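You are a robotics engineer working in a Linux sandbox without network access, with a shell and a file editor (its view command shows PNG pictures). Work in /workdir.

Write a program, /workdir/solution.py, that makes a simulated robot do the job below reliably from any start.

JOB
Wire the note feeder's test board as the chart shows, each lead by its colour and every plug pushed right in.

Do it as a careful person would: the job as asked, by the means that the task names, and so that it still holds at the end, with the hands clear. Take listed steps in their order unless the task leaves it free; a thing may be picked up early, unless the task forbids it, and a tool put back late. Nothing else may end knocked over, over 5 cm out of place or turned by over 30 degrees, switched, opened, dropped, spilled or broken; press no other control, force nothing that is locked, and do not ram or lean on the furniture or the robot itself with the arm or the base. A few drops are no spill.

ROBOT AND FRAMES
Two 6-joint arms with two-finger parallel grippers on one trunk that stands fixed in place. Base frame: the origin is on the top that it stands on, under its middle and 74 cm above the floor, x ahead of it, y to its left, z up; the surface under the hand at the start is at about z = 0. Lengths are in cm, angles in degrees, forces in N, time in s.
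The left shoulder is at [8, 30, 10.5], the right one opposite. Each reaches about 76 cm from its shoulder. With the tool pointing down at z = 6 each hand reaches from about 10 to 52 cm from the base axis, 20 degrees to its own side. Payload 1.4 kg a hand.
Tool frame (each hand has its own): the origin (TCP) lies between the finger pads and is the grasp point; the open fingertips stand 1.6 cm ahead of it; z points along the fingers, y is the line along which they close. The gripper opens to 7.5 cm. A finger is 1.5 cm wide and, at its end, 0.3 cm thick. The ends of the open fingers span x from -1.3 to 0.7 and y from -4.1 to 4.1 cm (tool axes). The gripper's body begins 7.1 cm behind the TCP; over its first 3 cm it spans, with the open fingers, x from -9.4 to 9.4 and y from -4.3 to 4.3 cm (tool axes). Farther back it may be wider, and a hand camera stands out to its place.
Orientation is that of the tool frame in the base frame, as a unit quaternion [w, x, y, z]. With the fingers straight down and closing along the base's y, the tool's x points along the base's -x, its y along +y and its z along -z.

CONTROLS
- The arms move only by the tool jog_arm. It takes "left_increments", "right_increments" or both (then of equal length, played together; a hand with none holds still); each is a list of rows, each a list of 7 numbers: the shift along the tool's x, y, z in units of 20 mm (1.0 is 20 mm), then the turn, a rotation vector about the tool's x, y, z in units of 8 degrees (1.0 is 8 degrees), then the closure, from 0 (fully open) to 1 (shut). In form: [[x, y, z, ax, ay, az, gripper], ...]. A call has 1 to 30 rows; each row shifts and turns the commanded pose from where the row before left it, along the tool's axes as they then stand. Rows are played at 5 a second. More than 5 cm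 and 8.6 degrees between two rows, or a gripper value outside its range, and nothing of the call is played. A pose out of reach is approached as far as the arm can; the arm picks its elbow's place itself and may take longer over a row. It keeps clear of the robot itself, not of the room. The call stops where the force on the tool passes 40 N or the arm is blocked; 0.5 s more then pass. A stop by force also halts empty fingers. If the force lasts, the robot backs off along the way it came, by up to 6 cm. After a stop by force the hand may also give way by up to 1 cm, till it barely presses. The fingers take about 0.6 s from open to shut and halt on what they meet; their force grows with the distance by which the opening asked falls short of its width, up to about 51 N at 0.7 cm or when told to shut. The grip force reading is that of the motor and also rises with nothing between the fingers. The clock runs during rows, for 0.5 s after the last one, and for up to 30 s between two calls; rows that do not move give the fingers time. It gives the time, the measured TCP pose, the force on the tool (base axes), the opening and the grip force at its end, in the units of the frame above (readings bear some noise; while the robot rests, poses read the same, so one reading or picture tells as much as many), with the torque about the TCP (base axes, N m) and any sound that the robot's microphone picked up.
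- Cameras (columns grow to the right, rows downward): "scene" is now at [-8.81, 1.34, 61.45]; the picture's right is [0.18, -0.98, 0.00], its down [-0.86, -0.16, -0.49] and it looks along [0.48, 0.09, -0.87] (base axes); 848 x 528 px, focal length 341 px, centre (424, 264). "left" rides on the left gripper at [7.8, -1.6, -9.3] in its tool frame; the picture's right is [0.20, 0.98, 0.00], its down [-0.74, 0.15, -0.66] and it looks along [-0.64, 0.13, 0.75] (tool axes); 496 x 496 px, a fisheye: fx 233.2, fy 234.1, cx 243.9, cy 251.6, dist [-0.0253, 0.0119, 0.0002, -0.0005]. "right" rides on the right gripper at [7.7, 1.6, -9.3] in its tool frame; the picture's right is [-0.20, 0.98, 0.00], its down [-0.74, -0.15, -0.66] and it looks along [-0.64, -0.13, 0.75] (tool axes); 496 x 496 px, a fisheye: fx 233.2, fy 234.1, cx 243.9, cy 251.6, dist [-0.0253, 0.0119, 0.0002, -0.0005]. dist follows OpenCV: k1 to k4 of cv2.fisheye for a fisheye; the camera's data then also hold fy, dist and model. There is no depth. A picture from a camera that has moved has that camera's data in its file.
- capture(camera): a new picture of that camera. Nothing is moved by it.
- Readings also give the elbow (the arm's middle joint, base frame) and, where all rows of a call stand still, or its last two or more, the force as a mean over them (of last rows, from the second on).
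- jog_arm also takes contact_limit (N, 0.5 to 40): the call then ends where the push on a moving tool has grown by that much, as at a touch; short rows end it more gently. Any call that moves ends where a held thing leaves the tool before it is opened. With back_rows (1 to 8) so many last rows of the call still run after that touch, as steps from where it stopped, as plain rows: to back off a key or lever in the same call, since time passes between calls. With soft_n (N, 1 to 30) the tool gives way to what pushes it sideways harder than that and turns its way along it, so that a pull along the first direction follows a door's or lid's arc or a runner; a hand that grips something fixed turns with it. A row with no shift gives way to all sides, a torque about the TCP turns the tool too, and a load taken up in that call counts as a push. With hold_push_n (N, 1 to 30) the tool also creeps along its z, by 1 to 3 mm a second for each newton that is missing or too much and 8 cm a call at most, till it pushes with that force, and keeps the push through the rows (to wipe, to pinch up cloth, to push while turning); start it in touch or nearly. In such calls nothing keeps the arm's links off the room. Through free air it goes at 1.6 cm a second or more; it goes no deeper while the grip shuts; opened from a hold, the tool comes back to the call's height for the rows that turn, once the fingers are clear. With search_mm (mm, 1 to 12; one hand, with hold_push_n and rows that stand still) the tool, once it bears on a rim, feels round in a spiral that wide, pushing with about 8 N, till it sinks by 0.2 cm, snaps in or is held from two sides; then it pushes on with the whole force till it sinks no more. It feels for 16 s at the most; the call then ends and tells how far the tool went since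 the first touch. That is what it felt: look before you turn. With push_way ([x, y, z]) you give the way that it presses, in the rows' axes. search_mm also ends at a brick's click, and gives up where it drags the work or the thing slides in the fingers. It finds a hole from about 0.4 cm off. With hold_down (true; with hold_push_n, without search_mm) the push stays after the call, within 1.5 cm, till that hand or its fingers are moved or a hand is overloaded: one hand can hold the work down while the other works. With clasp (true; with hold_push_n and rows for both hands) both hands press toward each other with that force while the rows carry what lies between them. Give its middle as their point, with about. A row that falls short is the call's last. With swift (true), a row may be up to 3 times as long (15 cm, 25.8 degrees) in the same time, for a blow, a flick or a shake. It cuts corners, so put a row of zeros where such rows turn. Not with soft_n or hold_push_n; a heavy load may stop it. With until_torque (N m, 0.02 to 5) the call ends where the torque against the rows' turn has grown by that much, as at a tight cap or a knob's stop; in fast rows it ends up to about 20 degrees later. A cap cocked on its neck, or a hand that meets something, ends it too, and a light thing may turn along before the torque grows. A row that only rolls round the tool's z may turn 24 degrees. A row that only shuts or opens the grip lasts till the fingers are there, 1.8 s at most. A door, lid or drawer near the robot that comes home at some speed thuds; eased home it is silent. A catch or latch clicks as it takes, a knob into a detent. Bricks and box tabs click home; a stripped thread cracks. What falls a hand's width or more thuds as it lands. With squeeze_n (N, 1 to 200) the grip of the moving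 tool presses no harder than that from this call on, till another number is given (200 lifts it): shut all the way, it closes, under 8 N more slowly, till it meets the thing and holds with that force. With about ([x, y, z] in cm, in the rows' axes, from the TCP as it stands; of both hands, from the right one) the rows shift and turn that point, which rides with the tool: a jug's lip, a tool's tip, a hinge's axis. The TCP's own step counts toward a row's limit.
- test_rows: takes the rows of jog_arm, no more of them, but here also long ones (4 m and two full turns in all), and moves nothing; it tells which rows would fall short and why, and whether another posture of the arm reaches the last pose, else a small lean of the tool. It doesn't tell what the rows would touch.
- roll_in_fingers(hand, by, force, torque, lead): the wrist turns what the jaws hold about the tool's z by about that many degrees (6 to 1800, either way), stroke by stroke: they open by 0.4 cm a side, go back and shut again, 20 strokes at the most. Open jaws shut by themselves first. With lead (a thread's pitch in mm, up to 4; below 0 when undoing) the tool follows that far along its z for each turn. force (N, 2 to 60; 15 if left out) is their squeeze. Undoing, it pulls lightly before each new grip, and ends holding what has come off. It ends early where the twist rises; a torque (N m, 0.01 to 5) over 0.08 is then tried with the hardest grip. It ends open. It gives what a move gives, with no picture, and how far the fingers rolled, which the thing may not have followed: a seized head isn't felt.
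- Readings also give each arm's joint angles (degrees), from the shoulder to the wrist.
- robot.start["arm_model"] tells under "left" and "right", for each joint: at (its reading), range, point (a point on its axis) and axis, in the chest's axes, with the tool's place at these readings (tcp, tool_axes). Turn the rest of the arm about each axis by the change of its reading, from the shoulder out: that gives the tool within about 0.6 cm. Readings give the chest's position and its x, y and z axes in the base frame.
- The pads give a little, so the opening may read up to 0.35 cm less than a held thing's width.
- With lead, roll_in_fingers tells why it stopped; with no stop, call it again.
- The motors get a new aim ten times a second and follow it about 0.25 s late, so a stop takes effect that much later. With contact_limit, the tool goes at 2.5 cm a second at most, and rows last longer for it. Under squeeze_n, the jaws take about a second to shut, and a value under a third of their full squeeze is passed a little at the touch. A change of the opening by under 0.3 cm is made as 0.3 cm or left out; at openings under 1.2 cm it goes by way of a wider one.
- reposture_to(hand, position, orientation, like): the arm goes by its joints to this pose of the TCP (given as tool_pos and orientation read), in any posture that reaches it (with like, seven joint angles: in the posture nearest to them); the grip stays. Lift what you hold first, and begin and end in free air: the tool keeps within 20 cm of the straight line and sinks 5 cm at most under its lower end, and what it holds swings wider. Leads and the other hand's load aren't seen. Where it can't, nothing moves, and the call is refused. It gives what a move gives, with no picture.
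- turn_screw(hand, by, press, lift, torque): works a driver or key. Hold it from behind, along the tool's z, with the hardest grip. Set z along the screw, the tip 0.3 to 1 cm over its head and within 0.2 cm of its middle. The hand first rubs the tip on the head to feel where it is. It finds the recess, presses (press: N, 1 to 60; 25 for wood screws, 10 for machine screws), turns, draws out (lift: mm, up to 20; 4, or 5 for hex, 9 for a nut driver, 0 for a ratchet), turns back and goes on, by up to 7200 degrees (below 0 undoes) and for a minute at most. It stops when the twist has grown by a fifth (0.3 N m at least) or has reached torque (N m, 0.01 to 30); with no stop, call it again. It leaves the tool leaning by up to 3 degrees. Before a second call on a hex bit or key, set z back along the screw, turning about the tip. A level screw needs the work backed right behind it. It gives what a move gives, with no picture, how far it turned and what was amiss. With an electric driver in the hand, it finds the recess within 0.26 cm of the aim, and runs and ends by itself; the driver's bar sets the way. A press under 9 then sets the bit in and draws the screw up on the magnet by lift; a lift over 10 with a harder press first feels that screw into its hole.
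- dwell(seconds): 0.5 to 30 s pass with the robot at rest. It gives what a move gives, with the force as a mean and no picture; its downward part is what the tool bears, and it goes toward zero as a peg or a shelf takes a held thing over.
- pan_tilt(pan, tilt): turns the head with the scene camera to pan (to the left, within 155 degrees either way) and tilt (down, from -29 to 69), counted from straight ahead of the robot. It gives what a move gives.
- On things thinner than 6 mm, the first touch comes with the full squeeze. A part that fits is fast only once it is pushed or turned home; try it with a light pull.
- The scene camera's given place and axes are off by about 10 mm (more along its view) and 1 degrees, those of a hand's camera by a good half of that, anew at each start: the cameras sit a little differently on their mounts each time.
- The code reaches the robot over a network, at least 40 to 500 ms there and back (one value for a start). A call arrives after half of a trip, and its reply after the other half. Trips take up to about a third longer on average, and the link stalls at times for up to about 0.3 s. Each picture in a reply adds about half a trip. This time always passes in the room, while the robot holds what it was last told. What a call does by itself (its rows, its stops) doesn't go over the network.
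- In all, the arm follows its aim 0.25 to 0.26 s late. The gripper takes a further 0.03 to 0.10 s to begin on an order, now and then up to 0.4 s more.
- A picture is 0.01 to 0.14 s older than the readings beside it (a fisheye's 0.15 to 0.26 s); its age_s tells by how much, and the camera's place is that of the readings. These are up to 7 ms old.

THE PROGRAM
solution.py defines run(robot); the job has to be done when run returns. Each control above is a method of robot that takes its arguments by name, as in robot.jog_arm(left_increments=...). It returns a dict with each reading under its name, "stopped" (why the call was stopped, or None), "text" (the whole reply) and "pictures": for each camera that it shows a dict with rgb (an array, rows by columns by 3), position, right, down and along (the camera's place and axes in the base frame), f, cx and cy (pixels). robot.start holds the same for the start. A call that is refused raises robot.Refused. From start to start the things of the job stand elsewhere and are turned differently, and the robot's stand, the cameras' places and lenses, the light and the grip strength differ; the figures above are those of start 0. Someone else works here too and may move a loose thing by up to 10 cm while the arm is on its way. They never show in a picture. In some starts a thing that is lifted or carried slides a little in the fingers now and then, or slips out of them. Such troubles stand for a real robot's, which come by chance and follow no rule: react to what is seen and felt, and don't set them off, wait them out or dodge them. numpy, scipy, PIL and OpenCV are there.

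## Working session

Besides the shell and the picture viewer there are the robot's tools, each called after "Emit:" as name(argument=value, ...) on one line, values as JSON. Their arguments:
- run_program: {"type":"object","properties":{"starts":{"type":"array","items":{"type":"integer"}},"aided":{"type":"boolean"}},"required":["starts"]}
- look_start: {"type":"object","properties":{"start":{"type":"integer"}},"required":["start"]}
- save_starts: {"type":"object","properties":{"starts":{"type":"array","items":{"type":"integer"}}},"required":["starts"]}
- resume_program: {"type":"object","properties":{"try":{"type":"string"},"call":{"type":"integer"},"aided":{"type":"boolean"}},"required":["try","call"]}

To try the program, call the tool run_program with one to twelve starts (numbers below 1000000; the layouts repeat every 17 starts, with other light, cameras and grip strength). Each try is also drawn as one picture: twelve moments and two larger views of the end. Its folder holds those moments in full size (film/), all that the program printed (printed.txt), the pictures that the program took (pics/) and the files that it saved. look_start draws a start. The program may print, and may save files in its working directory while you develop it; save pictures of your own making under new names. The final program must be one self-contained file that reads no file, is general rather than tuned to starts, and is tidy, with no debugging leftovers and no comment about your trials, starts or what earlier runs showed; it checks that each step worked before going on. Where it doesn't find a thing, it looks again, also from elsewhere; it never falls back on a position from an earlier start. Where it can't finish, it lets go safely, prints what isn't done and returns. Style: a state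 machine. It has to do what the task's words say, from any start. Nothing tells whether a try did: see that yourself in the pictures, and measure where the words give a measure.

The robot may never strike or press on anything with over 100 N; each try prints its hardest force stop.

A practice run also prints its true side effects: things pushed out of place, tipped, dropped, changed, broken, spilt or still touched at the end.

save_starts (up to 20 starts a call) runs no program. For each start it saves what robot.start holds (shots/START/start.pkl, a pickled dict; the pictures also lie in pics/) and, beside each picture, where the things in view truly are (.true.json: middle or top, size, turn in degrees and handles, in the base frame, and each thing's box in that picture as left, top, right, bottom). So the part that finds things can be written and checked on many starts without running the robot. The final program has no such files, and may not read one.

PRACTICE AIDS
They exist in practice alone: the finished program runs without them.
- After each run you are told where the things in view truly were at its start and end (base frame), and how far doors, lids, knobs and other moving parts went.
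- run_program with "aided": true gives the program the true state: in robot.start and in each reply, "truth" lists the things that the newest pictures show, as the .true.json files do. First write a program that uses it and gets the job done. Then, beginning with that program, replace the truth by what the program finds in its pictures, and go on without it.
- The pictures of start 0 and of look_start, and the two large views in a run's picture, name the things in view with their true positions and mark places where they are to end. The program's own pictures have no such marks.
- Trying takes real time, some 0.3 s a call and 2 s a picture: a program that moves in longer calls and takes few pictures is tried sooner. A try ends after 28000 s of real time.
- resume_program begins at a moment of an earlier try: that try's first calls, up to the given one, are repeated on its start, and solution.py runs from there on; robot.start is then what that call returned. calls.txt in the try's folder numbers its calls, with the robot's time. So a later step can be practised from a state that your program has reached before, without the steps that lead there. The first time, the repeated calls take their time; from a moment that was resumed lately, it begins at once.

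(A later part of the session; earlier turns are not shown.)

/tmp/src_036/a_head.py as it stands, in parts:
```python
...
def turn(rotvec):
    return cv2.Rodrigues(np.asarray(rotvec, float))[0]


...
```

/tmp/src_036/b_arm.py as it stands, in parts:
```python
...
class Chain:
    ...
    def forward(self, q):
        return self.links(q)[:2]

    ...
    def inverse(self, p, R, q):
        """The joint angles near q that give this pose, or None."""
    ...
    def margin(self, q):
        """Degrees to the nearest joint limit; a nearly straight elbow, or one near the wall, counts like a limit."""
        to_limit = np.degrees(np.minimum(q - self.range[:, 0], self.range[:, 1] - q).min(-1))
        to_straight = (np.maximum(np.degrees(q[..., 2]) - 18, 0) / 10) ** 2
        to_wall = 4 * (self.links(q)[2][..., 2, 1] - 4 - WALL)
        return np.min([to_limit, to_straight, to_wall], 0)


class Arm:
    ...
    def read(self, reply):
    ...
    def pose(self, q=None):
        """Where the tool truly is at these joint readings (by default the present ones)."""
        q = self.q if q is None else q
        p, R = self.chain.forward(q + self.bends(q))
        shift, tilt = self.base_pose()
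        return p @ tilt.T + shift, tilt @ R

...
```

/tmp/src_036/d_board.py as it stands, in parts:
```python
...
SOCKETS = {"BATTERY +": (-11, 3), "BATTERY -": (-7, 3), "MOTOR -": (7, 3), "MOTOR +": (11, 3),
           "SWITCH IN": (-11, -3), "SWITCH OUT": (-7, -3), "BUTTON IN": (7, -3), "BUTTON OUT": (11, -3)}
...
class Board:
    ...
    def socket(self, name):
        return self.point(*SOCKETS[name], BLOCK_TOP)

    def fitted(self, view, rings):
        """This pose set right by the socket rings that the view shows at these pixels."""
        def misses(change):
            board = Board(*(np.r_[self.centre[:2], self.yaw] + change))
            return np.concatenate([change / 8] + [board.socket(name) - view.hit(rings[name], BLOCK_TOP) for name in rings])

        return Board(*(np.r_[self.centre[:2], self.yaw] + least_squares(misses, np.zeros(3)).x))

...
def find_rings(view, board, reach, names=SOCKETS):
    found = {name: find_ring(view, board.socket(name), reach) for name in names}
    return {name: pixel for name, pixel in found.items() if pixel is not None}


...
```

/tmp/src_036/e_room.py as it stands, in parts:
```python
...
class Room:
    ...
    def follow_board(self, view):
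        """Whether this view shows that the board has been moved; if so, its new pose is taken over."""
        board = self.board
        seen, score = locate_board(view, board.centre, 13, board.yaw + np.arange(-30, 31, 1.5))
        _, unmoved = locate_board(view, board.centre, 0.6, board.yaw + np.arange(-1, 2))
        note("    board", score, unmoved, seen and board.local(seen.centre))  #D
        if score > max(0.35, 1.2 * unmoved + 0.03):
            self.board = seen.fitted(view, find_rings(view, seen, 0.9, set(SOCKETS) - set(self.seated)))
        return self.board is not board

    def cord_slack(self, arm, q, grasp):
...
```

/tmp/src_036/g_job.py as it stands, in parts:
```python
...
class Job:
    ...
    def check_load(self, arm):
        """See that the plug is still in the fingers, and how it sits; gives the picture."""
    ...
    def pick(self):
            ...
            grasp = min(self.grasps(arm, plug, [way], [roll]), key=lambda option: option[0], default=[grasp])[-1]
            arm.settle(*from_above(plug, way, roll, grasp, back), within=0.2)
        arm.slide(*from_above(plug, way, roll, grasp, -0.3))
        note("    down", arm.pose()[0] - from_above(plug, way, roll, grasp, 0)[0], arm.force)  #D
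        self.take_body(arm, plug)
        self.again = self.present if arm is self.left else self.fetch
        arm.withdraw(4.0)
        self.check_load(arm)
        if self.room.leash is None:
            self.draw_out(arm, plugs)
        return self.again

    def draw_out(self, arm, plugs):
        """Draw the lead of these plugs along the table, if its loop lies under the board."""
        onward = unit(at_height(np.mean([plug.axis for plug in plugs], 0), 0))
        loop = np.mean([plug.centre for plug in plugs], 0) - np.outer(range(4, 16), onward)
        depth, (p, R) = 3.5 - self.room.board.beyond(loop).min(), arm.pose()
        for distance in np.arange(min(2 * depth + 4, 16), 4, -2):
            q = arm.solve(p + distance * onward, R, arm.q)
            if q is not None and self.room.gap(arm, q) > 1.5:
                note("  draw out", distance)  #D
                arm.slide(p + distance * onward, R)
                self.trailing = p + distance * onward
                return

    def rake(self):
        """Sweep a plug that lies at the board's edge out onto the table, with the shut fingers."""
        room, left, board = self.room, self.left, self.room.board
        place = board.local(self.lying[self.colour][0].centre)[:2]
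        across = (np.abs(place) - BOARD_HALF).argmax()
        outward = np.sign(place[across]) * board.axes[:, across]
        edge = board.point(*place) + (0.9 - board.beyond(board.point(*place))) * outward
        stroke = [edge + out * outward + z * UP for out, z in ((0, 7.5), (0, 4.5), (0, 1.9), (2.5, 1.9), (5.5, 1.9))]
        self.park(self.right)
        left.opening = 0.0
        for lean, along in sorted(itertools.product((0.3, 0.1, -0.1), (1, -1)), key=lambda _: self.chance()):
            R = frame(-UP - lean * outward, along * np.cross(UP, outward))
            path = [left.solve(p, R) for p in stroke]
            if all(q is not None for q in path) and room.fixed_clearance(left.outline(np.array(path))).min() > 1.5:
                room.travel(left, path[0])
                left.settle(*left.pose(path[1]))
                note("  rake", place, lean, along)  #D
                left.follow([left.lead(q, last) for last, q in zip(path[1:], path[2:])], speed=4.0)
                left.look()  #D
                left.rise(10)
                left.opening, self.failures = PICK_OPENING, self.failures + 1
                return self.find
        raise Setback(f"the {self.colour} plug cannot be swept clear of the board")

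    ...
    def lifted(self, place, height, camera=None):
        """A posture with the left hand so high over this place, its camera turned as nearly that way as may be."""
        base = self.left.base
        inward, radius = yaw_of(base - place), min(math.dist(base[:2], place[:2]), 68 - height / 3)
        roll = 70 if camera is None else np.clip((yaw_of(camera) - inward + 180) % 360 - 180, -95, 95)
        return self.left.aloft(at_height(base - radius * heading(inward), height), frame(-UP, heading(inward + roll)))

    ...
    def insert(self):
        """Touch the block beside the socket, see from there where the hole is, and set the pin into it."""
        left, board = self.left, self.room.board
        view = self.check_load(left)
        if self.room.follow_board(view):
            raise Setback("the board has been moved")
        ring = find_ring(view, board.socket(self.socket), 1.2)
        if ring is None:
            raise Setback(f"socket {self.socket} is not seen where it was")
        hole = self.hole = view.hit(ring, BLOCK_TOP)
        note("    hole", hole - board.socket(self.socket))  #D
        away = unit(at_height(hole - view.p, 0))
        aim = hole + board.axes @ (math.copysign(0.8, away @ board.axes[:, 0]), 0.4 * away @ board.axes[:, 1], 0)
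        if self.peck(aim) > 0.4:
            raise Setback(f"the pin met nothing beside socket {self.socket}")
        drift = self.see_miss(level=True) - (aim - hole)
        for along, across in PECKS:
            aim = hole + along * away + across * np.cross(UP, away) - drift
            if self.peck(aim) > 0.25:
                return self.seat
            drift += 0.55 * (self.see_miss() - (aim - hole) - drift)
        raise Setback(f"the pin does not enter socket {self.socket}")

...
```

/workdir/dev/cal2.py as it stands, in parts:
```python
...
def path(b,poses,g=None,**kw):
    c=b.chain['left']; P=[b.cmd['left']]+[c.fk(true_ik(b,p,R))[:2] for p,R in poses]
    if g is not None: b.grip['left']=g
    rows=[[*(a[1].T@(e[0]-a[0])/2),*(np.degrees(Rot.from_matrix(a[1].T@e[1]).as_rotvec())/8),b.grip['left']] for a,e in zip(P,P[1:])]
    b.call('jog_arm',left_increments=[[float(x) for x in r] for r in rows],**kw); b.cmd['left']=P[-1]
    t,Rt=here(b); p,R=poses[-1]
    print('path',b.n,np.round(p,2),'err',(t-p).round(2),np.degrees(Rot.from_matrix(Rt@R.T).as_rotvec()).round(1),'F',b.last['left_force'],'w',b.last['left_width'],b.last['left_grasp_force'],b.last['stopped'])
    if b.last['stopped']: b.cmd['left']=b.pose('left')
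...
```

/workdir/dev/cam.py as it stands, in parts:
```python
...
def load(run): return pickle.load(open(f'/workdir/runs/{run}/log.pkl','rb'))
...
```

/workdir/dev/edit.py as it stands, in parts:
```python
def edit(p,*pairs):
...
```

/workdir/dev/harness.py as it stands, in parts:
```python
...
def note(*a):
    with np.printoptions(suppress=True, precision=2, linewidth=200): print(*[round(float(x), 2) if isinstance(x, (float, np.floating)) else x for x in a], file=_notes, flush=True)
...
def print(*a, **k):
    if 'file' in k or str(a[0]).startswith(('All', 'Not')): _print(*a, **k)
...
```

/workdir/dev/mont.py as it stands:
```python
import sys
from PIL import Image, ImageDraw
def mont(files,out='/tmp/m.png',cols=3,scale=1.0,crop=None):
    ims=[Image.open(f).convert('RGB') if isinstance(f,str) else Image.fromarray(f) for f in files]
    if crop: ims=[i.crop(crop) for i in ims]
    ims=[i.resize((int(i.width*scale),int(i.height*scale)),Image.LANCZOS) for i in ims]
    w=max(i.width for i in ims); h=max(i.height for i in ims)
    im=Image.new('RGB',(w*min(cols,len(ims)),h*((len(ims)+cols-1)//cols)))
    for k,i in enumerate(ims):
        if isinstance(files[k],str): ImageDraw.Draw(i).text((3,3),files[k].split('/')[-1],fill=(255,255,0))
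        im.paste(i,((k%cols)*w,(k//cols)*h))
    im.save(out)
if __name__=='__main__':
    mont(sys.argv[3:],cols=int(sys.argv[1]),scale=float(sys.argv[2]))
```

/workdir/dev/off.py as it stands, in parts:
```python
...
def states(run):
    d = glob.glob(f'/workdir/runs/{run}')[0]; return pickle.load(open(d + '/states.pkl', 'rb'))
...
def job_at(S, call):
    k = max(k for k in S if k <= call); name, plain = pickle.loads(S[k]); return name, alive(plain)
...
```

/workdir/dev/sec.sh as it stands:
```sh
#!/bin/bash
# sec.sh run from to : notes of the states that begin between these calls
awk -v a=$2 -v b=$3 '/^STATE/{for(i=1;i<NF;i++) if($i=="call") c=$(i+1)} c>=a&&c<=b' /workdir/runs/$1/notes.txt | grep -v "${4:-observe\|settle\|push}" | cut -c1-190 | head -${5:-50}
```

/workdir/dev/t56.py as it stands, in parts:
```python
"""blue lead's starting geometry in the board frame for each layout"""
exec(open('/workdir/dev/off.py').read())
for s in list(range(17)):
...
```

```bash
cd /workdir; python3 - <<'EOF'
import sys; sys.path.insert(0,'/workdir/dev'); from edit import edit
edit('g_job.py',
 ('''        if self.room.leash is None:
            self.draw_out(arm, plugs)
''',''),
 (('    def draw_out(','    def rake('),''),
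 ('''        left, board = self.left, self.room.board
        view = self.check_load(left)
        if self.room.follow_board(view):
''','''        left, board = self.left, self.room.board
        view = self.check_load(left)
        if self.room.follow_board(view):
'''),
 ('''        note("    hole", hole - board.socket(self.socket))  #D
''','''        note("    hole", hole - board.socket(self.socket))  #D
        if math.dist(hole, board.socket(self.socket)) > 0.45:
            self.room.place_board(board, view)
'''))
edit('e_room.py',
 ('''            self.board = seen.fitted(view, find_rings(view, seen, 0.9, set(SOCKETS) - set(self.seated)))
        return self.board is not board
''','''            self.place_board(seen, view)
        return self.board is not board

    def place_board(self, rough, view):
        """Take over this pose of the board, set right by the empty sockets in view."""
        self.board = rough.fitted(view, find_rings(view, rough, 1.4, set(SOCKETS) - set(self.seated)))
'''))
EOF
grep -h "    hole" runs/03[46]_start*/notes.txt | python3 -c "
import sys,re,numpy as np
a=np.array([[float(x) for x in re.findall(r'-?\d+\.\d*',l)][:2] for l in sys.stdin]); d=np.linalg.norm(a,axis=1); print(len(d),np.percentile(d,[50,90,95]).round(2),np.sort(d)[-10:].round(2))"
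bash dev/sec.sh 036_start204 66 146 "observe\|settle\|push" 60 | sed 's/np.float64//; s/array//g' | cut -c1-170
```

```text
136 [0.07 0.15 0.19] [0.17 0.17 0.18 0.21 0.21 0.21 0.23 0.3  0.82 0.95]
STATE pick black None call 66 t 158.9
  pick left [ 27.8  -16.53   0.6 ] [0.84 0.54 0.  ] -1 -22 172.15 cost 1.23 False
    belief left [ 27.83 -16.57   0.75] [0.85 0.52 0.01] truth [0.1  0.03 0.15]
    belief left [ 27.94 -16.54   0.61] [0.85 0.53 0.  ] truth [0.08 0.14 0.01]
    down [-0.04 -0.03  0.43] [-1.5  4.3  1.5]
    load [-0.89 -0.02  1.62] 166.17 -0.02 width 1.08 quality 0.22 0.21
STATE present black None call 78 t 177.0
  station [30.26  3.68 20.11] -103.54 [-0.66  0.16  0.73] [ 0.23  0.13  0.05  0.08 -0.62]
STATE clamp black None call 79 t 182.9
    load [-0.87 -0.    1.64] 170.22 -0.01 width 1.08 quality 0.2 0.2
    left belief [30.25  3.8  20.03] [-0.27 -0.96  0.05] truth [-0.15  0.23 -0.07]
SETBACK clamp the right arm cannot reach [26.1 -6.7 19.6]
STATE recover black None call 81 t 183.9
STATE present black None call 83 t 186.8
  station [31.13  5.84 19.92] -102.68 [-0.71  0.16  0.69] [ 0.4   0.56 -0.04 -0.18 -0.21]
STATE clamp black None call 84 t 188.7
    load [-0.83  0.01  1.62] 171.17 -0.01 width 1.08 quality 0.15 0.15
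    left belief [31.08  5.95 19.86] [-0.23 -0.97  0.  ] truth [-0.2   0.26 -0.03]
    right belief [31.05  6.07 19.69] [-0.24 -0.97  0.  ]
    right belief [31.06  6.01 19.69] [-0.24 -0.97 -0.01]
    clamped 0.22 [1.3 1.  0.3] [-0.2 -1.5  1.8]
STATE regrasp black None call 97 t 206.4
    belief left [31.09  5.91 19.86] [-0.23 -0.97 -0.  ] truth [-0.06  0.27 -0.14]
    belief left [31.18  5.9  19.87] [-0.23 -0.97  0.  ] truth [-0.06  0.36 -0.13]
    belief left [31.12  5.84 19.92] [-0.23 -0.97 -0.  ] truth [ 0.01  0.3  -0.08]
    load [0.16 0.02 1.19] 60.27 -0.0 width 1.13 quality 0.23 0.24
STATE approach black None call 114 t 234.8
  swing [ 25.74 -13.08   0.59] [28.23 59.06  0.  ] [-30.   3.   0.]
  approach -8.87 [ -3.17 -15.29 118.02  71.49 118.36  74.78]
STATE insert black BATTERY - call 121 t 264.2
    load [0.18 0.01 1.12] 55.0 0.01 width 1.13 quality 0.17 0.18
    board 0.38 0.38 [0. 0. 0.]
    hole [ 0.05  0.05 -0.  ]
    peck [0.03 0.8  0.  ] depth 0.07 [-0.4 -1.1  7.7] truth (([-0.05, -0.02,  4.1 ]), 1)
    miss [0.1  0.72 0.  ] False tilt [ 0.11 -0.97] truth (([-0.96,  0.16,  0.  ]), 7)
    peck [-0.06  0.08 -0.  ] depth 0.01 [-0.2 -0.9  8. ] truth (([-0.96,  0.16,  0.  ]), 7)
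    miss [-0.04  0.19  0.  ] True tilt [0.4  0.71] truth (([-0.25, -0.03,  0.  ]), 8)
    peck [-0.04 -0.02 -0.  ] depth 0.04 [ 1.1 -1.2  8.9] truth (([-0.25, -0.03,  0.  ]), 8)
    miss [-0.    0.16  0.  ] True tilt [-0.05  1.08] truth (([-0.15,  0.08,  0.  ]), 8)
    peck [-0.05 -0.21 -0.  ] depth 0.03 [ 1.4 -2.8  8.5] truth (([-0.15,  0.08,  0.  ]), 8)
    miss [-0.04 -0.01  0.  ] True tilt [-0.26  0.39] truth (([-0.05,  0.08,  0.  ]), 8)
    peck [-0.02 -0.06 -0.  ] depth 0.03 [-0.4  0.5  7.6] truth (([-0.05,  0.08,  0.  ]), 8)
    miss [-0.03  0.16  0.  ] True tilt [0.12 1.12] truth (([-0.15,  0.08,  0.  ]), 8)
    peck [-0.02 -0.39 -0.  ] depth 0.08 [-0.9 -0.7  9.3] truth (([-0.15,  0.08,  0.  ]), 8)
    miss [ 0.03 -0.22  0.  ] True tilt [-0.03  0.29] truth (([0.15, 0.08, 0.  ]), 8)
    peck [-0.13 -0.17 -0.  ] depth 0.04 [ 0.3 -2.1  9. ] truth (([0.15, 0.08, 0.  ]), 8)
    miss [-0.11 -0.01  0.  ] True tilt [0.3  0.64] truth (([-0.05, -0.02,  0.  ]), 8)
    peck [ 0.08 -0.18 -0.  ] depth 0.06 [-2.3 -0.3  7.9] truth (([-0.05, -0.02,  0.  ]), 8)
    miss [0.16 0.04 0.  ] True tilt [0.16 1.03] truth (([-0.06,  0.18,  0.  ]), 7)
    peck [-0.04  0.   -0.  ] depth 0.05 [ 1.1 -1.9  8.3] truth (([-0.06,  0.18,  0.  ]), 7)
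    miss [-0.    0.15  0.  ] True tilt [-0.16  0.92] truth (([-0.15,  0.08,  0.  ]), 7)
SETBACK insert the pin does not enter socket BATTERY -
STATE recover black BATTERY - call 141 t 308.9
STATE fetch black BATTERY - call 144 t 313.0
```

```bash
cd /workdir; bash dev/sec.sh 036_start208 110 140 "observe\|settle\|push" 20 | sed 's/np.float64//; s/array//g' | cut -c1-250; python3 dev/path.py 036_start208 112 128 2 | cut -c1-300
```

```text
STATE approach black None call 116 t 205.6
  swing [40.61 -7.83  0.6 ] [31.21 60.65  0.  ] [-29.65  -0.99   0.  ]
!! stopped stopped in row 14 (left hand): the arm was blocked; the commanded pose is now the measured one
SETBACK approach the left arm was stopped on its way
STATE recover black BATTERY - call 119 t 215.6
STATE approach black BATTERY - call 121 t 217.2
  swing [40.61 -7.83  0.6 ] [31.21 60.65  0.  ] [-29.65  -0.99   0.  ]
!! stopped stopped in row 14 (left hand): the arm was blocked; the commanded pose is now the measured one
SETBACK approach the left arm was stopped on its way
STATE recover black BATTERY - call 124 t 226.0
STATE fetch black BATTERY - call 126 t 227.5
STATE find black BATTERY - call 131 t 244.5
    board 0.65 0.65 [-0.93  0.19  0.  ]
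  look_over left [33.93 56.53  0.  ] 133 {'blue': [([38.9, 68.4, 0.6], 1.8), ([42.2, 70.6, 0.6], 1.78)], 'black': [([42.6, 47.6, 0.7], 1.74), ([38.7, 59.9, 0.6], 1.7)]}
    board 0.63 0.64 [-0.33  0.26  0.  ]
  look_over left [42.64 47.63  0.67] 135 {'blue': [([38.8, 68.2, 0.6], 1.67), ([42.1, 70.3, 0.6], 1.64)], 'black': [([42.6, 47.3, 0.6], 1.47), ([38.6, 59.7, 0.6], 1.43)]}
STATE pick black BATTERY - call 135 t 251.7
  pick left [38.6  59.74  0.58] [ 0.97 -0.24  0.02] 1 0 6.85 cost 3.29 True
    belief left [38.55 59.84  0.43] [ 0.96 -0.26  0.07] truth [-0.01  0.02 -0.26]
    belief left [38.53 59.83  0.52] [ 0.96 -0.25  0.1 ] truth [ 0.   -0.01 -0.17]
regrasp black leash None
113  F [2, 0, 1] [[29, 18, 1], [24, 8, 19]] B -0.7 2.7 0
114  F [1, 2, 1] [[29, 18, 1], [24, 8, 19]] B -0.7 2.7 0
115 23,5,22/-57 F [1, -1, 0] [[29, 18, 1], [24, 8, 19]] B -0.7 2.7 0
116  F [0] [[29, 18, 1], [24, 8, 19]] B -0.7 2.7 0
117 26,10,23/-54 28,13,25/-52 31,16,26/-51 34,19,27/-51 37,21,28/-51 40,21,28/-52 40,21,28/-52 F [-2, 2, -3] [[32, 21, 2], [40, 23, 24]] 
118 41,22,33/-47 41,23,38/-44 40,22,44/-40 40,22,49/-37 39,21,54/-34 37,19,59/-31 37,19,59/-31 F [-1, 0, 0] [[35, 31, 27], [40, 24, 53]] 
119 39,20,55/-33 40,21,53/-34 40,22,51/-36 40,22,48/-37 40,22,48/-37 F [0, 0, 1] [[35, 30, 19], [41, 25, 45]] 
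120 40,22,49/-37 F [1, 0, 0] [[35, 30, 19], [41, 25, 45]] 
121  F [0, -1, 0] [[35, 30, 19], [41, 25, 45]] 
122 41,23,44/-40 41,23,39/-44 41,22,33/-48 41,21,28/-51 41,21,28/-51 F [2, -1, 3] [[34, 28, 2], [40, 23, 24]] 
123 41,22,34/-47 41,22,39/-43 40,22,44/-40 40,21,49/-36 38,20,54/-33 37,18,59/-30 37,18,59/-30 F [-1, 0, -1] [[34, 28, 26], [40, 24, 52]] 
124 39,20,55/-33 40,21,53/-34 40,21,51/-35 40,22,49/-37 40,22,49/-37 F [0, 0, 1] [[34, 29, 19], [41, 25, 45]] 
125 40,21,50/-36 F [0, 1, 1] [[34, 29, 19], [41, 25, 45]] 
126  F [0, 0, 0] [[35, 29, 19], [41, 25, 45]] 
127 37,23,49/-33 33,25,49/-30 30,27,48/-27 26,28,47/-23 23,29,47/-20 19,29,46/-16 15,30,45/-12 12,30,45/-8 8,30,44/-4 5,29,44/0 1,28,43/3 -2,28,41/7 -5,27,39/11 -9,26,37/15 -12,25,35/19 F [1, 1, -1] [[-8, 21, 6], [-11, 27, 31]] B -0.7 2.7 0
128 -14,24,33/22 -17,22,31/26 -19,20,29/30 -22,18,27/34 -24,15,25/38 -25,13,23/42 -27,10,22/46 -28,7,20/49 -29,4,19/53 -29,2,17/57 -29,3,14/60 -29,5,11/64 -29,5,11/64 F [-1, -3, 0] [[-18, 15, 1], [-26, 5, 10]] B -0.7 2.7 0
```

```bash
cd /workdir; grep -h calibrated runs/036_start*/notes.txt | grep left | cut -c1-190; python3 - <<'EOF'
import pickle,numpy as np
np.set_printoptions(suppress=True,precision=1,linewidth=200)
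log=pickle.load(open('/workdir/runs/036_start208/log.pkl','rb'))
for i in (117,118,119,122,123):
    n,kw,r=log[i]; print(i,n,len(kw.get('left_increments',[])),r['time'],r['left_tool_pos'],r['left_joint angles'],r['left_elbow'],r['left_force'],r['stopped'],r.get('sound'),[k for k in r if 'left' not in k and 'right' not in k])
print(log[118][2]['right_tool_pos'],log[118][2]['right_elbow'])
EOF
```

```text
  calibrated left 14 87 0.66 [ 0.14  0.23 -0.1  -0.56  0.11  0.28  0.    0.09  0.09 -1.67  0.87  0.11 -0.   -0.    0.02 -0.18 -0.65 -0.    0.16 -0.    0.22  0.    0.15]
  calibrated left 14 89 0.54 [-0.77 -0.34 -0.34 -0.69  0.15  0.74  0.   -0.   -0.14  3.52  1.18 -2.93 -0.    0.   -0.2  -0.39 -0.29 -0.   -0.2   0.34  0.4   0.36  0.03]
  calibrated left 14 87 0.62 [-0.67 -0.08  1.35  0.22 -0.63  0.06  0.   -0.27  0.25  0.33  1.03 -1.77 -0.    0.    0.1   0.03 -0.5  -0.    0.05  0.49  0.39  0.06  0.07]
  calibrated left 14 88 0.68 [-0.42  0.25 -0.08 -0.16  0.12  0.39 -0.    0.21 -0.15 -1.44 -1.91  2.03 -0.    0.    0.07 -0.13 -0.67 -0.    0.11  0.09  0.14  0.14  0.11]
  calibrated left 13 94 0.7 [ 0.15 -0.18  0.23 -0.18 -0.6   0.68  0.   -0.3  -0.09  6.78 -1.4   1.7  -0.    0.   -0.43  0.47 -0.06 -0.    0.02  0.27  0.14 -0.03  0.04]
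  calibrated left 14 93 0.47 [ 0.02  0.06 -0.36 -0.16 -0.44 -0.15 -0.   -0.2  -0.2   0.03 -1.42 -0.92 -0.    0.   -0.1   0.09 -0.3   0.    0.21  0.1  -0.03  0.4   0.06]
  calibrated left 14 89 0.57 [ 0.   -0.05 -0.2   0.72  0.83  0.48 -0.    0.39 -0.26  0.69  2.44 -0.86  0.   -0.    0.07 -0.13 -0.72  0.   -0.03  0.33  0.22  0.16  0.08]
  calibrated left 14 79 0.71 [-0.12  0.13  0.19 -0.04 -0.7   0.98  0.    0.28 -0.31 -0.87  1.35 -0.55 -0.    0.    0.03 -0.12 -0.41  0.   -0.2   0.17  0.06  0.19  0.08]
  calibrated left 14 83 0.67 [-0.11 -0.16  1.26 -0.18 -0.19 -0.3   0.    0.   -0.11  1.48  3.24 -3.4  -0.   -0.   -0.06 -0.06 -0.49 -0.   -0.17  0.13  0.27  0.4   0.12]
  calibrated left 14 99 0.55 [ 1.28 -0.27 -0.37  0.09 -0.2   0.27  0.   -0.36 -0.37 -3.19  0.36  0.12  0.    0.    0.03 -0.03 -0.3  -0.   -0.06  0.13 -0.03 -0.09  0.12]
  calibrated left 14 93 0.61 [-0.23  0.37  0.07  0.17 -0.25 -0.23  0.   -0.24 -0.05 -2.57 -0.96  1.52 -0.   -0.    0.12  0.21 -0.5  -0.    0.14  0.19  0.26  0.24  0.09]
  calibrated left 14 98 0.43 [ 0.37 -0.41 -0.71 -0.17  0.47  0.18 -0.   -0.02  0.36 -0.67  0.01  1.75  0.   -0.    0.12 -0.05 -0.64 -0.    0.04 -0.16 -0.17  0.14  0.12]
117 jog_arm 13 209.3 [44.74, -11.45, 28.57] [41.9, 25.9, 0.0, 58.2, 37.7, 86.7, 64.8] [16.09, 20.91, 34.21] [-2.5, 2.4, -2.6] None None ['stopped', 'time', 'chest position', 'chest axes', 'head pan, tilt', 'truth', 'pictures']
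118 jog_arm 14 213.2 [43.45, -9.71, 56.8] [40.8, 22.1, 0.0, 41.8, 8.4, 84.9, 70.0] [15.01, 22.2, 34.99] [-1.3, 0.3, 0.0] stopped in row 14 (left hand): the arm was blocked; the commanded pose is now the measured one None ['stopped', 'time', 'chest position', 'chest axes', 'head pan, tilt', 'stops so far', 'truth', 'pictures']
119 jog_arm 9 215.6 [45.25, -11.45, 49.36] [41.1, 23.0, 0.0, 46.4, 16.0, 85.2, 68.9] [15.29, 21.9, 34.8] [0.1, 0.4, 1.1] None None ['stopped', 'time', 'chest position', 'chest axes', 'head pan, tilt', 'stops so far', 'truth', 'pictures']
122 jog_arm 9 219.7 [44.73, -11.39, 28.65] [42.0, 25.6, 0.0, 58.8, 37.2, 87.0, 64.7] [16.01, 21.01, 34.27] [1.6, -0.6, 2.8] None None ['stopped', 'time', 'chest position', 'chest axes', 'head pan, tilt', 'stops so far', 'truth', 'pictures']
123 jog_arm 14 223.6 [43.47, -9.61, 56.54] [40.7, 21.0, 0.0, 44.5, 6.6, 85.0, 70.0] [14.7, 22.5, 35.1] [-0.6, -0.1, -0.6] stopped in row 14 (left hand): the arm was blocked; the commanded pose is now the measured one None ['stopped', 'time', 'chest position', 'chest axes', 'head pan, tilt', 'stops so far', 'truth', 'pictures']
[35.49, -29.8, 17.81] [12.31, -30.0, 36.59]
```

```bash
cd /workdir; cat > dev/t57.py <<'EOF'
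exec(open('/workdir/dev/off.py').read())
S=states('036_start208'); name,J=job_at(S,116); L=J.left; log=pickle.load(open('/workdir/runs/036_start208/log.pkl','rb'))
for h in (25,53):
    q=J.lifted(J.trailing,h); print(np.degrees(q),L.pose(q)[0],L.chain.forward(q)[0],L.chain.margin(q))
print(J.room.board.centre,J.room.board.yaw, J.trailing)
p,R=L.chain.forward(L.aim); q=L.aim
for i in (117,118):
    for row in log[i][1]['left_increments']:
        p=p+R@(2*np.array(row[:3])); R=R@turn(np.radians(8*np.array(row[3:6]))); q=L.chain.inverse(p,R,q); print(i,p,np.degrees(q))
    print(log[i][2]['left_tool_pos'],log[i][2]['left_joint angles'])
import glob
for d in sorted(glob.glob('/workdir/runs/03[46]_start*')):
    log=pickle.load(open(d+'/log.pkl','rb'))
    for i,(n,kw,r) in enumerate(log):
        if r.get('stopped') and 'blocked' in r['stopped']: print(d[-12:],i,r['left_joint angles'],r['left_tool_pos'])
        elif 'left_tool_pos' in r and r['left_tool_pos'][2]>50 and n=='jog_arm' and r['left_joint angles'][3]<48: print('   ok',d[-12:],i,r['left_joint angles'],r['left_tool_pos'])
EOF
python3 dev/t57.py | cut -c1-150 | head -70
```

```text
[41.77 26.1  58.25 37.51 86.7  64.89] [ 43.19 -10.66  25.  ] [ 44.93 -11.38  28.46] 16.198655881687365
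[40.91 21.12 43.27  7.29 84.95 69.87] [ 43.29 -10.77  53.  ] [43.07 -9.51 57.11] 6.3860055158691615
[28.58 31.1   0.  ] -96.99838836155385 [40.61 -7.83  0.6 ]
117 [33.    6.05 22.35] [ 15.61 -13.51 133.06   0.73  38.    92.69]
117 [34.91  4.57 23.23] [ 18.03  -9.86 126.21   4.13  42.48  90.11]
117 [36.68  3.02 24.03] [ 20.45  -6.21 119.36   7.54  46.96  87.53]
117 [38.29  1.42 24.76] [ 22.87  -2.56 112.51  10.94  51.44  84.95]
117 [39.74 -0.24 25.42] [ 25.28   1.09 105.66  14.34  55.92  82.37]
117 [41.02 -1.92 26.  ] [27.7   4.74 98.81 17.74 60.4  79.8 ]
117 [42.12 -3.61 26.52] [30.12  8.39 91.96 21.15 64.88 77.22]
117 [43.04 -5.3  26.96] [32.54 12.04 85.11 24.55 69.36 74.64]
117 [43.76 -6.96 27.34] [34.96 15.69 78.26 27.95 73.84 72.06]
117 [44.3  -8.57 27.65] [37.38 19.34 71.41 31.35 78.32 69.48]
117 [ 44.64 -10.13  27.89] [39.8  22.99 64.57 34.75 82.79 66.91]
117 [ 44.79 -11.61  28.08] [42.22 26.63 57.72 38.15 87.27 64.33]
117 [ 44.79 -11.61  28.08] [42.22 26.63 57.72 38.15 87.27 64.33]
[44.74, -11.45, 28.57] [41.9, 25.9, 0.0, 58.2, 37.7, 86.7, 64.8]
118 [ 45.26 -11.95  30.44] [42.07 26.13 56.46 35.53 87.03 64.83]
118 [ 45.62 -12.2   32.87] [41.92 25.63 55.22 32.9  86.79 65.34]
118 [ 45.87 -12.34  35.35] [41.78 25.13 53.97 30.27 86.55 65.85]
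118 [ 46.01 -12.37  37.88] [41.63 24.62 52.73 27.64 86.31 66.35]
118 [ 46.03 -12.3   40.44] [41.49 24.12 51.49 25.01 86.07 66.86]
118 [ 45.92 -12.13  43.02] [41.34 23.61 50.24 22.38 85.83 67.37]
118 [ 45.69 -11.84  45.6 ] [41.19 23.11 49.   19.75 85.59 67.88]
118 [ 45.34 -11.45  48.19] [41.05 22.6  47.75 17.12 85.35 68.38]
118 [ 44.86 -10.95  50.75] [40.9  22.1  46.51 14.49 85.11 68.89]
118 [ 44.26 -10.35  53.3 ] [40.76 21.59 45.27 11.86 84.87 69.4 ]
118 [43.53 -9.64 55.8 ] [40.61 21.08 44.03  9.23 84.63 69.9 ]
118 [42.67 -8.84 58.25] [40.46 20.58 42.78  6.6  84.39 70.41]
118 [42.67 -8.84 58.25] [40.46 20.58 42.78  6.6  84.39 70.41]
118 [42.67 -8.84 58.25] [40.46 20.58 42.78  6.6  84.39 70.41]
[43.45, -9.71, 56.8] [40.8, 22.1, 0.0, 41.8, 8.4, 84.9, 70.0]
   ok /034_start10 113 [-34.3, 21.7, 0.0, 36.6, 21.2, 83.1, 30.0] [52.51, 56.63, 53.53]
   ok /034_start10 114 [-37.0, 22.5, 0.0, 36.1, 21.2, 83.3, 28.8] [51.45, 59.22, 53.15]
   ok /034_start12 309 [39.3, 13.9, 0.0, 42.9, 29.6, 83.2, 70.1] [40.13, -5.76, 54.53]
   ok /034_start12 604 [-49.8, 18.2, 0.0, 33.9, 33.5, 84.6, 69.2] [42.32, 64.15, 55.59]
   ok /034_start14 114 [40.8, 32.7, 0.0, 38.8, -1.2, 83.5, 68.6] [47.67, -13.87, 52.61]
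   ok /034_start14 495 [-37.0, 8.8, 0.0, 36.8, 55.0, 99.5, -79.9] [35.21, 60.84, 53.05]
   ok /034_start14 496 [-37.0, 8.8, 0.0, 36.8, 55.0, 99.5, -79.9] [35.2, 60.84, 53.05]
   ok /034_start15 109 [28.7, 13.2, 0.0, 44.5, 31.4, 82.9, 72.1] [45.91, 1.07, 53.4]
   ok /034_start15 278 [43.1, 0.0, 0.0, 44.0, 55.9, 78.7, 70.3] [28.02, -0.64, 53.28]
   ok /034_start15 279 [-56.3, 3.2, 0.0, 46.4, 40.9, 89.3, 14.5] [30.56, 64.45, 52.79]
   ok /034_start15 280 [-60.1, 3.2, 0.0, 46.5, 40.5, 89.2, 12.8] [28.1, 66.08, 52.9]
   ok /034_start16 115 [-60.3, 5.6, 0.0, 45.1, 35.8, 86.9, 31.5] [30.5, 66.45, 54.6]
   ok /034_start16 116 [-60.3, 5.6, 0.0, 45.1, 35.8, 86.9, 31.5] [30.46, 66.45, 54.64]
   ok /034_start16 282 [36.9, 9.6, 0.0, 47.7, 29.7, 82.5, 68.3] [40.01, -3.31, 54.43]
   ok /034_start16 283 [-56.3, 10.8, 0.0, 36.3, 40.2, 91.4, 1.0] [30.68, 67.64, 54.25]
   ok /034_start16 284 [-56.4, 10.7, 0.0, 36.3, 40.2, 91.5, 1.0] [30.65, 67.65, 54.27]
   ok /034_start16 460 [29.6, 2.0, 0.0, 41.9, 53.8, 79.5, 66.7] [35.73, 5.02, 53.87]
   ok 036_start204 164 [-70.7, 4.2, 0.0, 39.6, 57.2, 80.3, 68.0] [25.28, 64.46, 52.64]
   ok 036_start204 599 [48.2, -3.0, 0.0, 46.5, 57.1, 76.2, 68.4] [23.48, -1.38, 53.05]
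   ok 036_start205 114 [-35.8, 19.0, 0.0, 40.9, 16.5, 87.4, 18.8] [50.24, 59.27, 54.6]
   ok 036_start205 115 [-35.8, 19.0, 0.0, 40.9, 16.5, 87.4, 18.8] [50.24, 59.28, 54.6]
   ok 036_start205 288 [-42.4, 5.6, 0.0, 41.1, 46.9, 98.3, -54.0] [32.56, 62.31, 53.95]
   ok 036_start205 289 [-53.6, 6.1, 0.0, 36.0, 53.4, 101.0, -71.5] [23.61, 66.1, 55.36]
   ok 036_start205 475 [-50.1, 11.1, 0.0, 36.3, 48.7, 99.2, -86.5] [28.84, 68.27, 54.68]
   ok 036_start205 476 [-50.1, 11.1, 0.0, 36.3, 48.7, 99.2, -86.5] [28.84, 68.28, 54.68]
   ok 036_start206 113 [54.7, 19.9, 0.0, 47.5, 11.3, 82.5, 73.8] [32.27, -18.07, 53.69]
   ok 036_start206 277 [-56.5, 6.6, 0.0, 40.7, 40.5, 91.2, -6.2] [29.16, 66.43, 54.28]
   ok 036_start206 278 [-56.5, 6.6, 0.0, 40.8, 40.5, 91.2, -6.2] [29.17, 66.44, 54.25]
   ok 036_start206 443 [-51.4, 9.7, 0.0, 38.9, 50.4, 98.4, -87.7] [27.99, 68.43, 53.4]
   ok 036_start206 444 [-51.4, 9.7, 0.0, 38.9, 50.4, 98.4, -87.7] [27.98, 68.44, 53.4]
   ok 036_start206 575 [-48.9, 20.7, 0.0, 46.7, 11.5, 83.3, 72.5] [46.66, 67.39, 53.36]
   ok 036_start207 109 [35.1, 20.9, 0.0, 46.4, 13.5, 85.3, 69.5] [48.1, -6.22, 52.41]
   ok 036_start207 110 [-51.3, 6.2, 0.0, 47.9, 37.0, 88.5, 36.7] [36.55, 63.24, 51.99]
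   ok 036_start207 272 [-53.3, 7.5, 0.0, 41.2, 42.1, 92.5, 4.0] [31.89, 65.4, 52.58]
   ok 036_start207 273 [-53.3, 7.5, 0.0, 41.2, 42.2, 92.5, 4.0] [31.88, 65.41, 52.58]
   ok 036_start207 649 [-45.2, 21.3, 0.0, 44.7, 15.1, 86.5, 68.3] [48.61, 65.61, 52.55]
036_start208 118 [40.8, 22.1, 0.0, 41.8, 8.4, 84.9, 70.0] [43.45, -9.71, 56.8]
036_start208 123 [40.7, 21.0, 0.0, 44.5, 6.6, 85.0, 70.0] [43.47, -9.61, 56.54]
```

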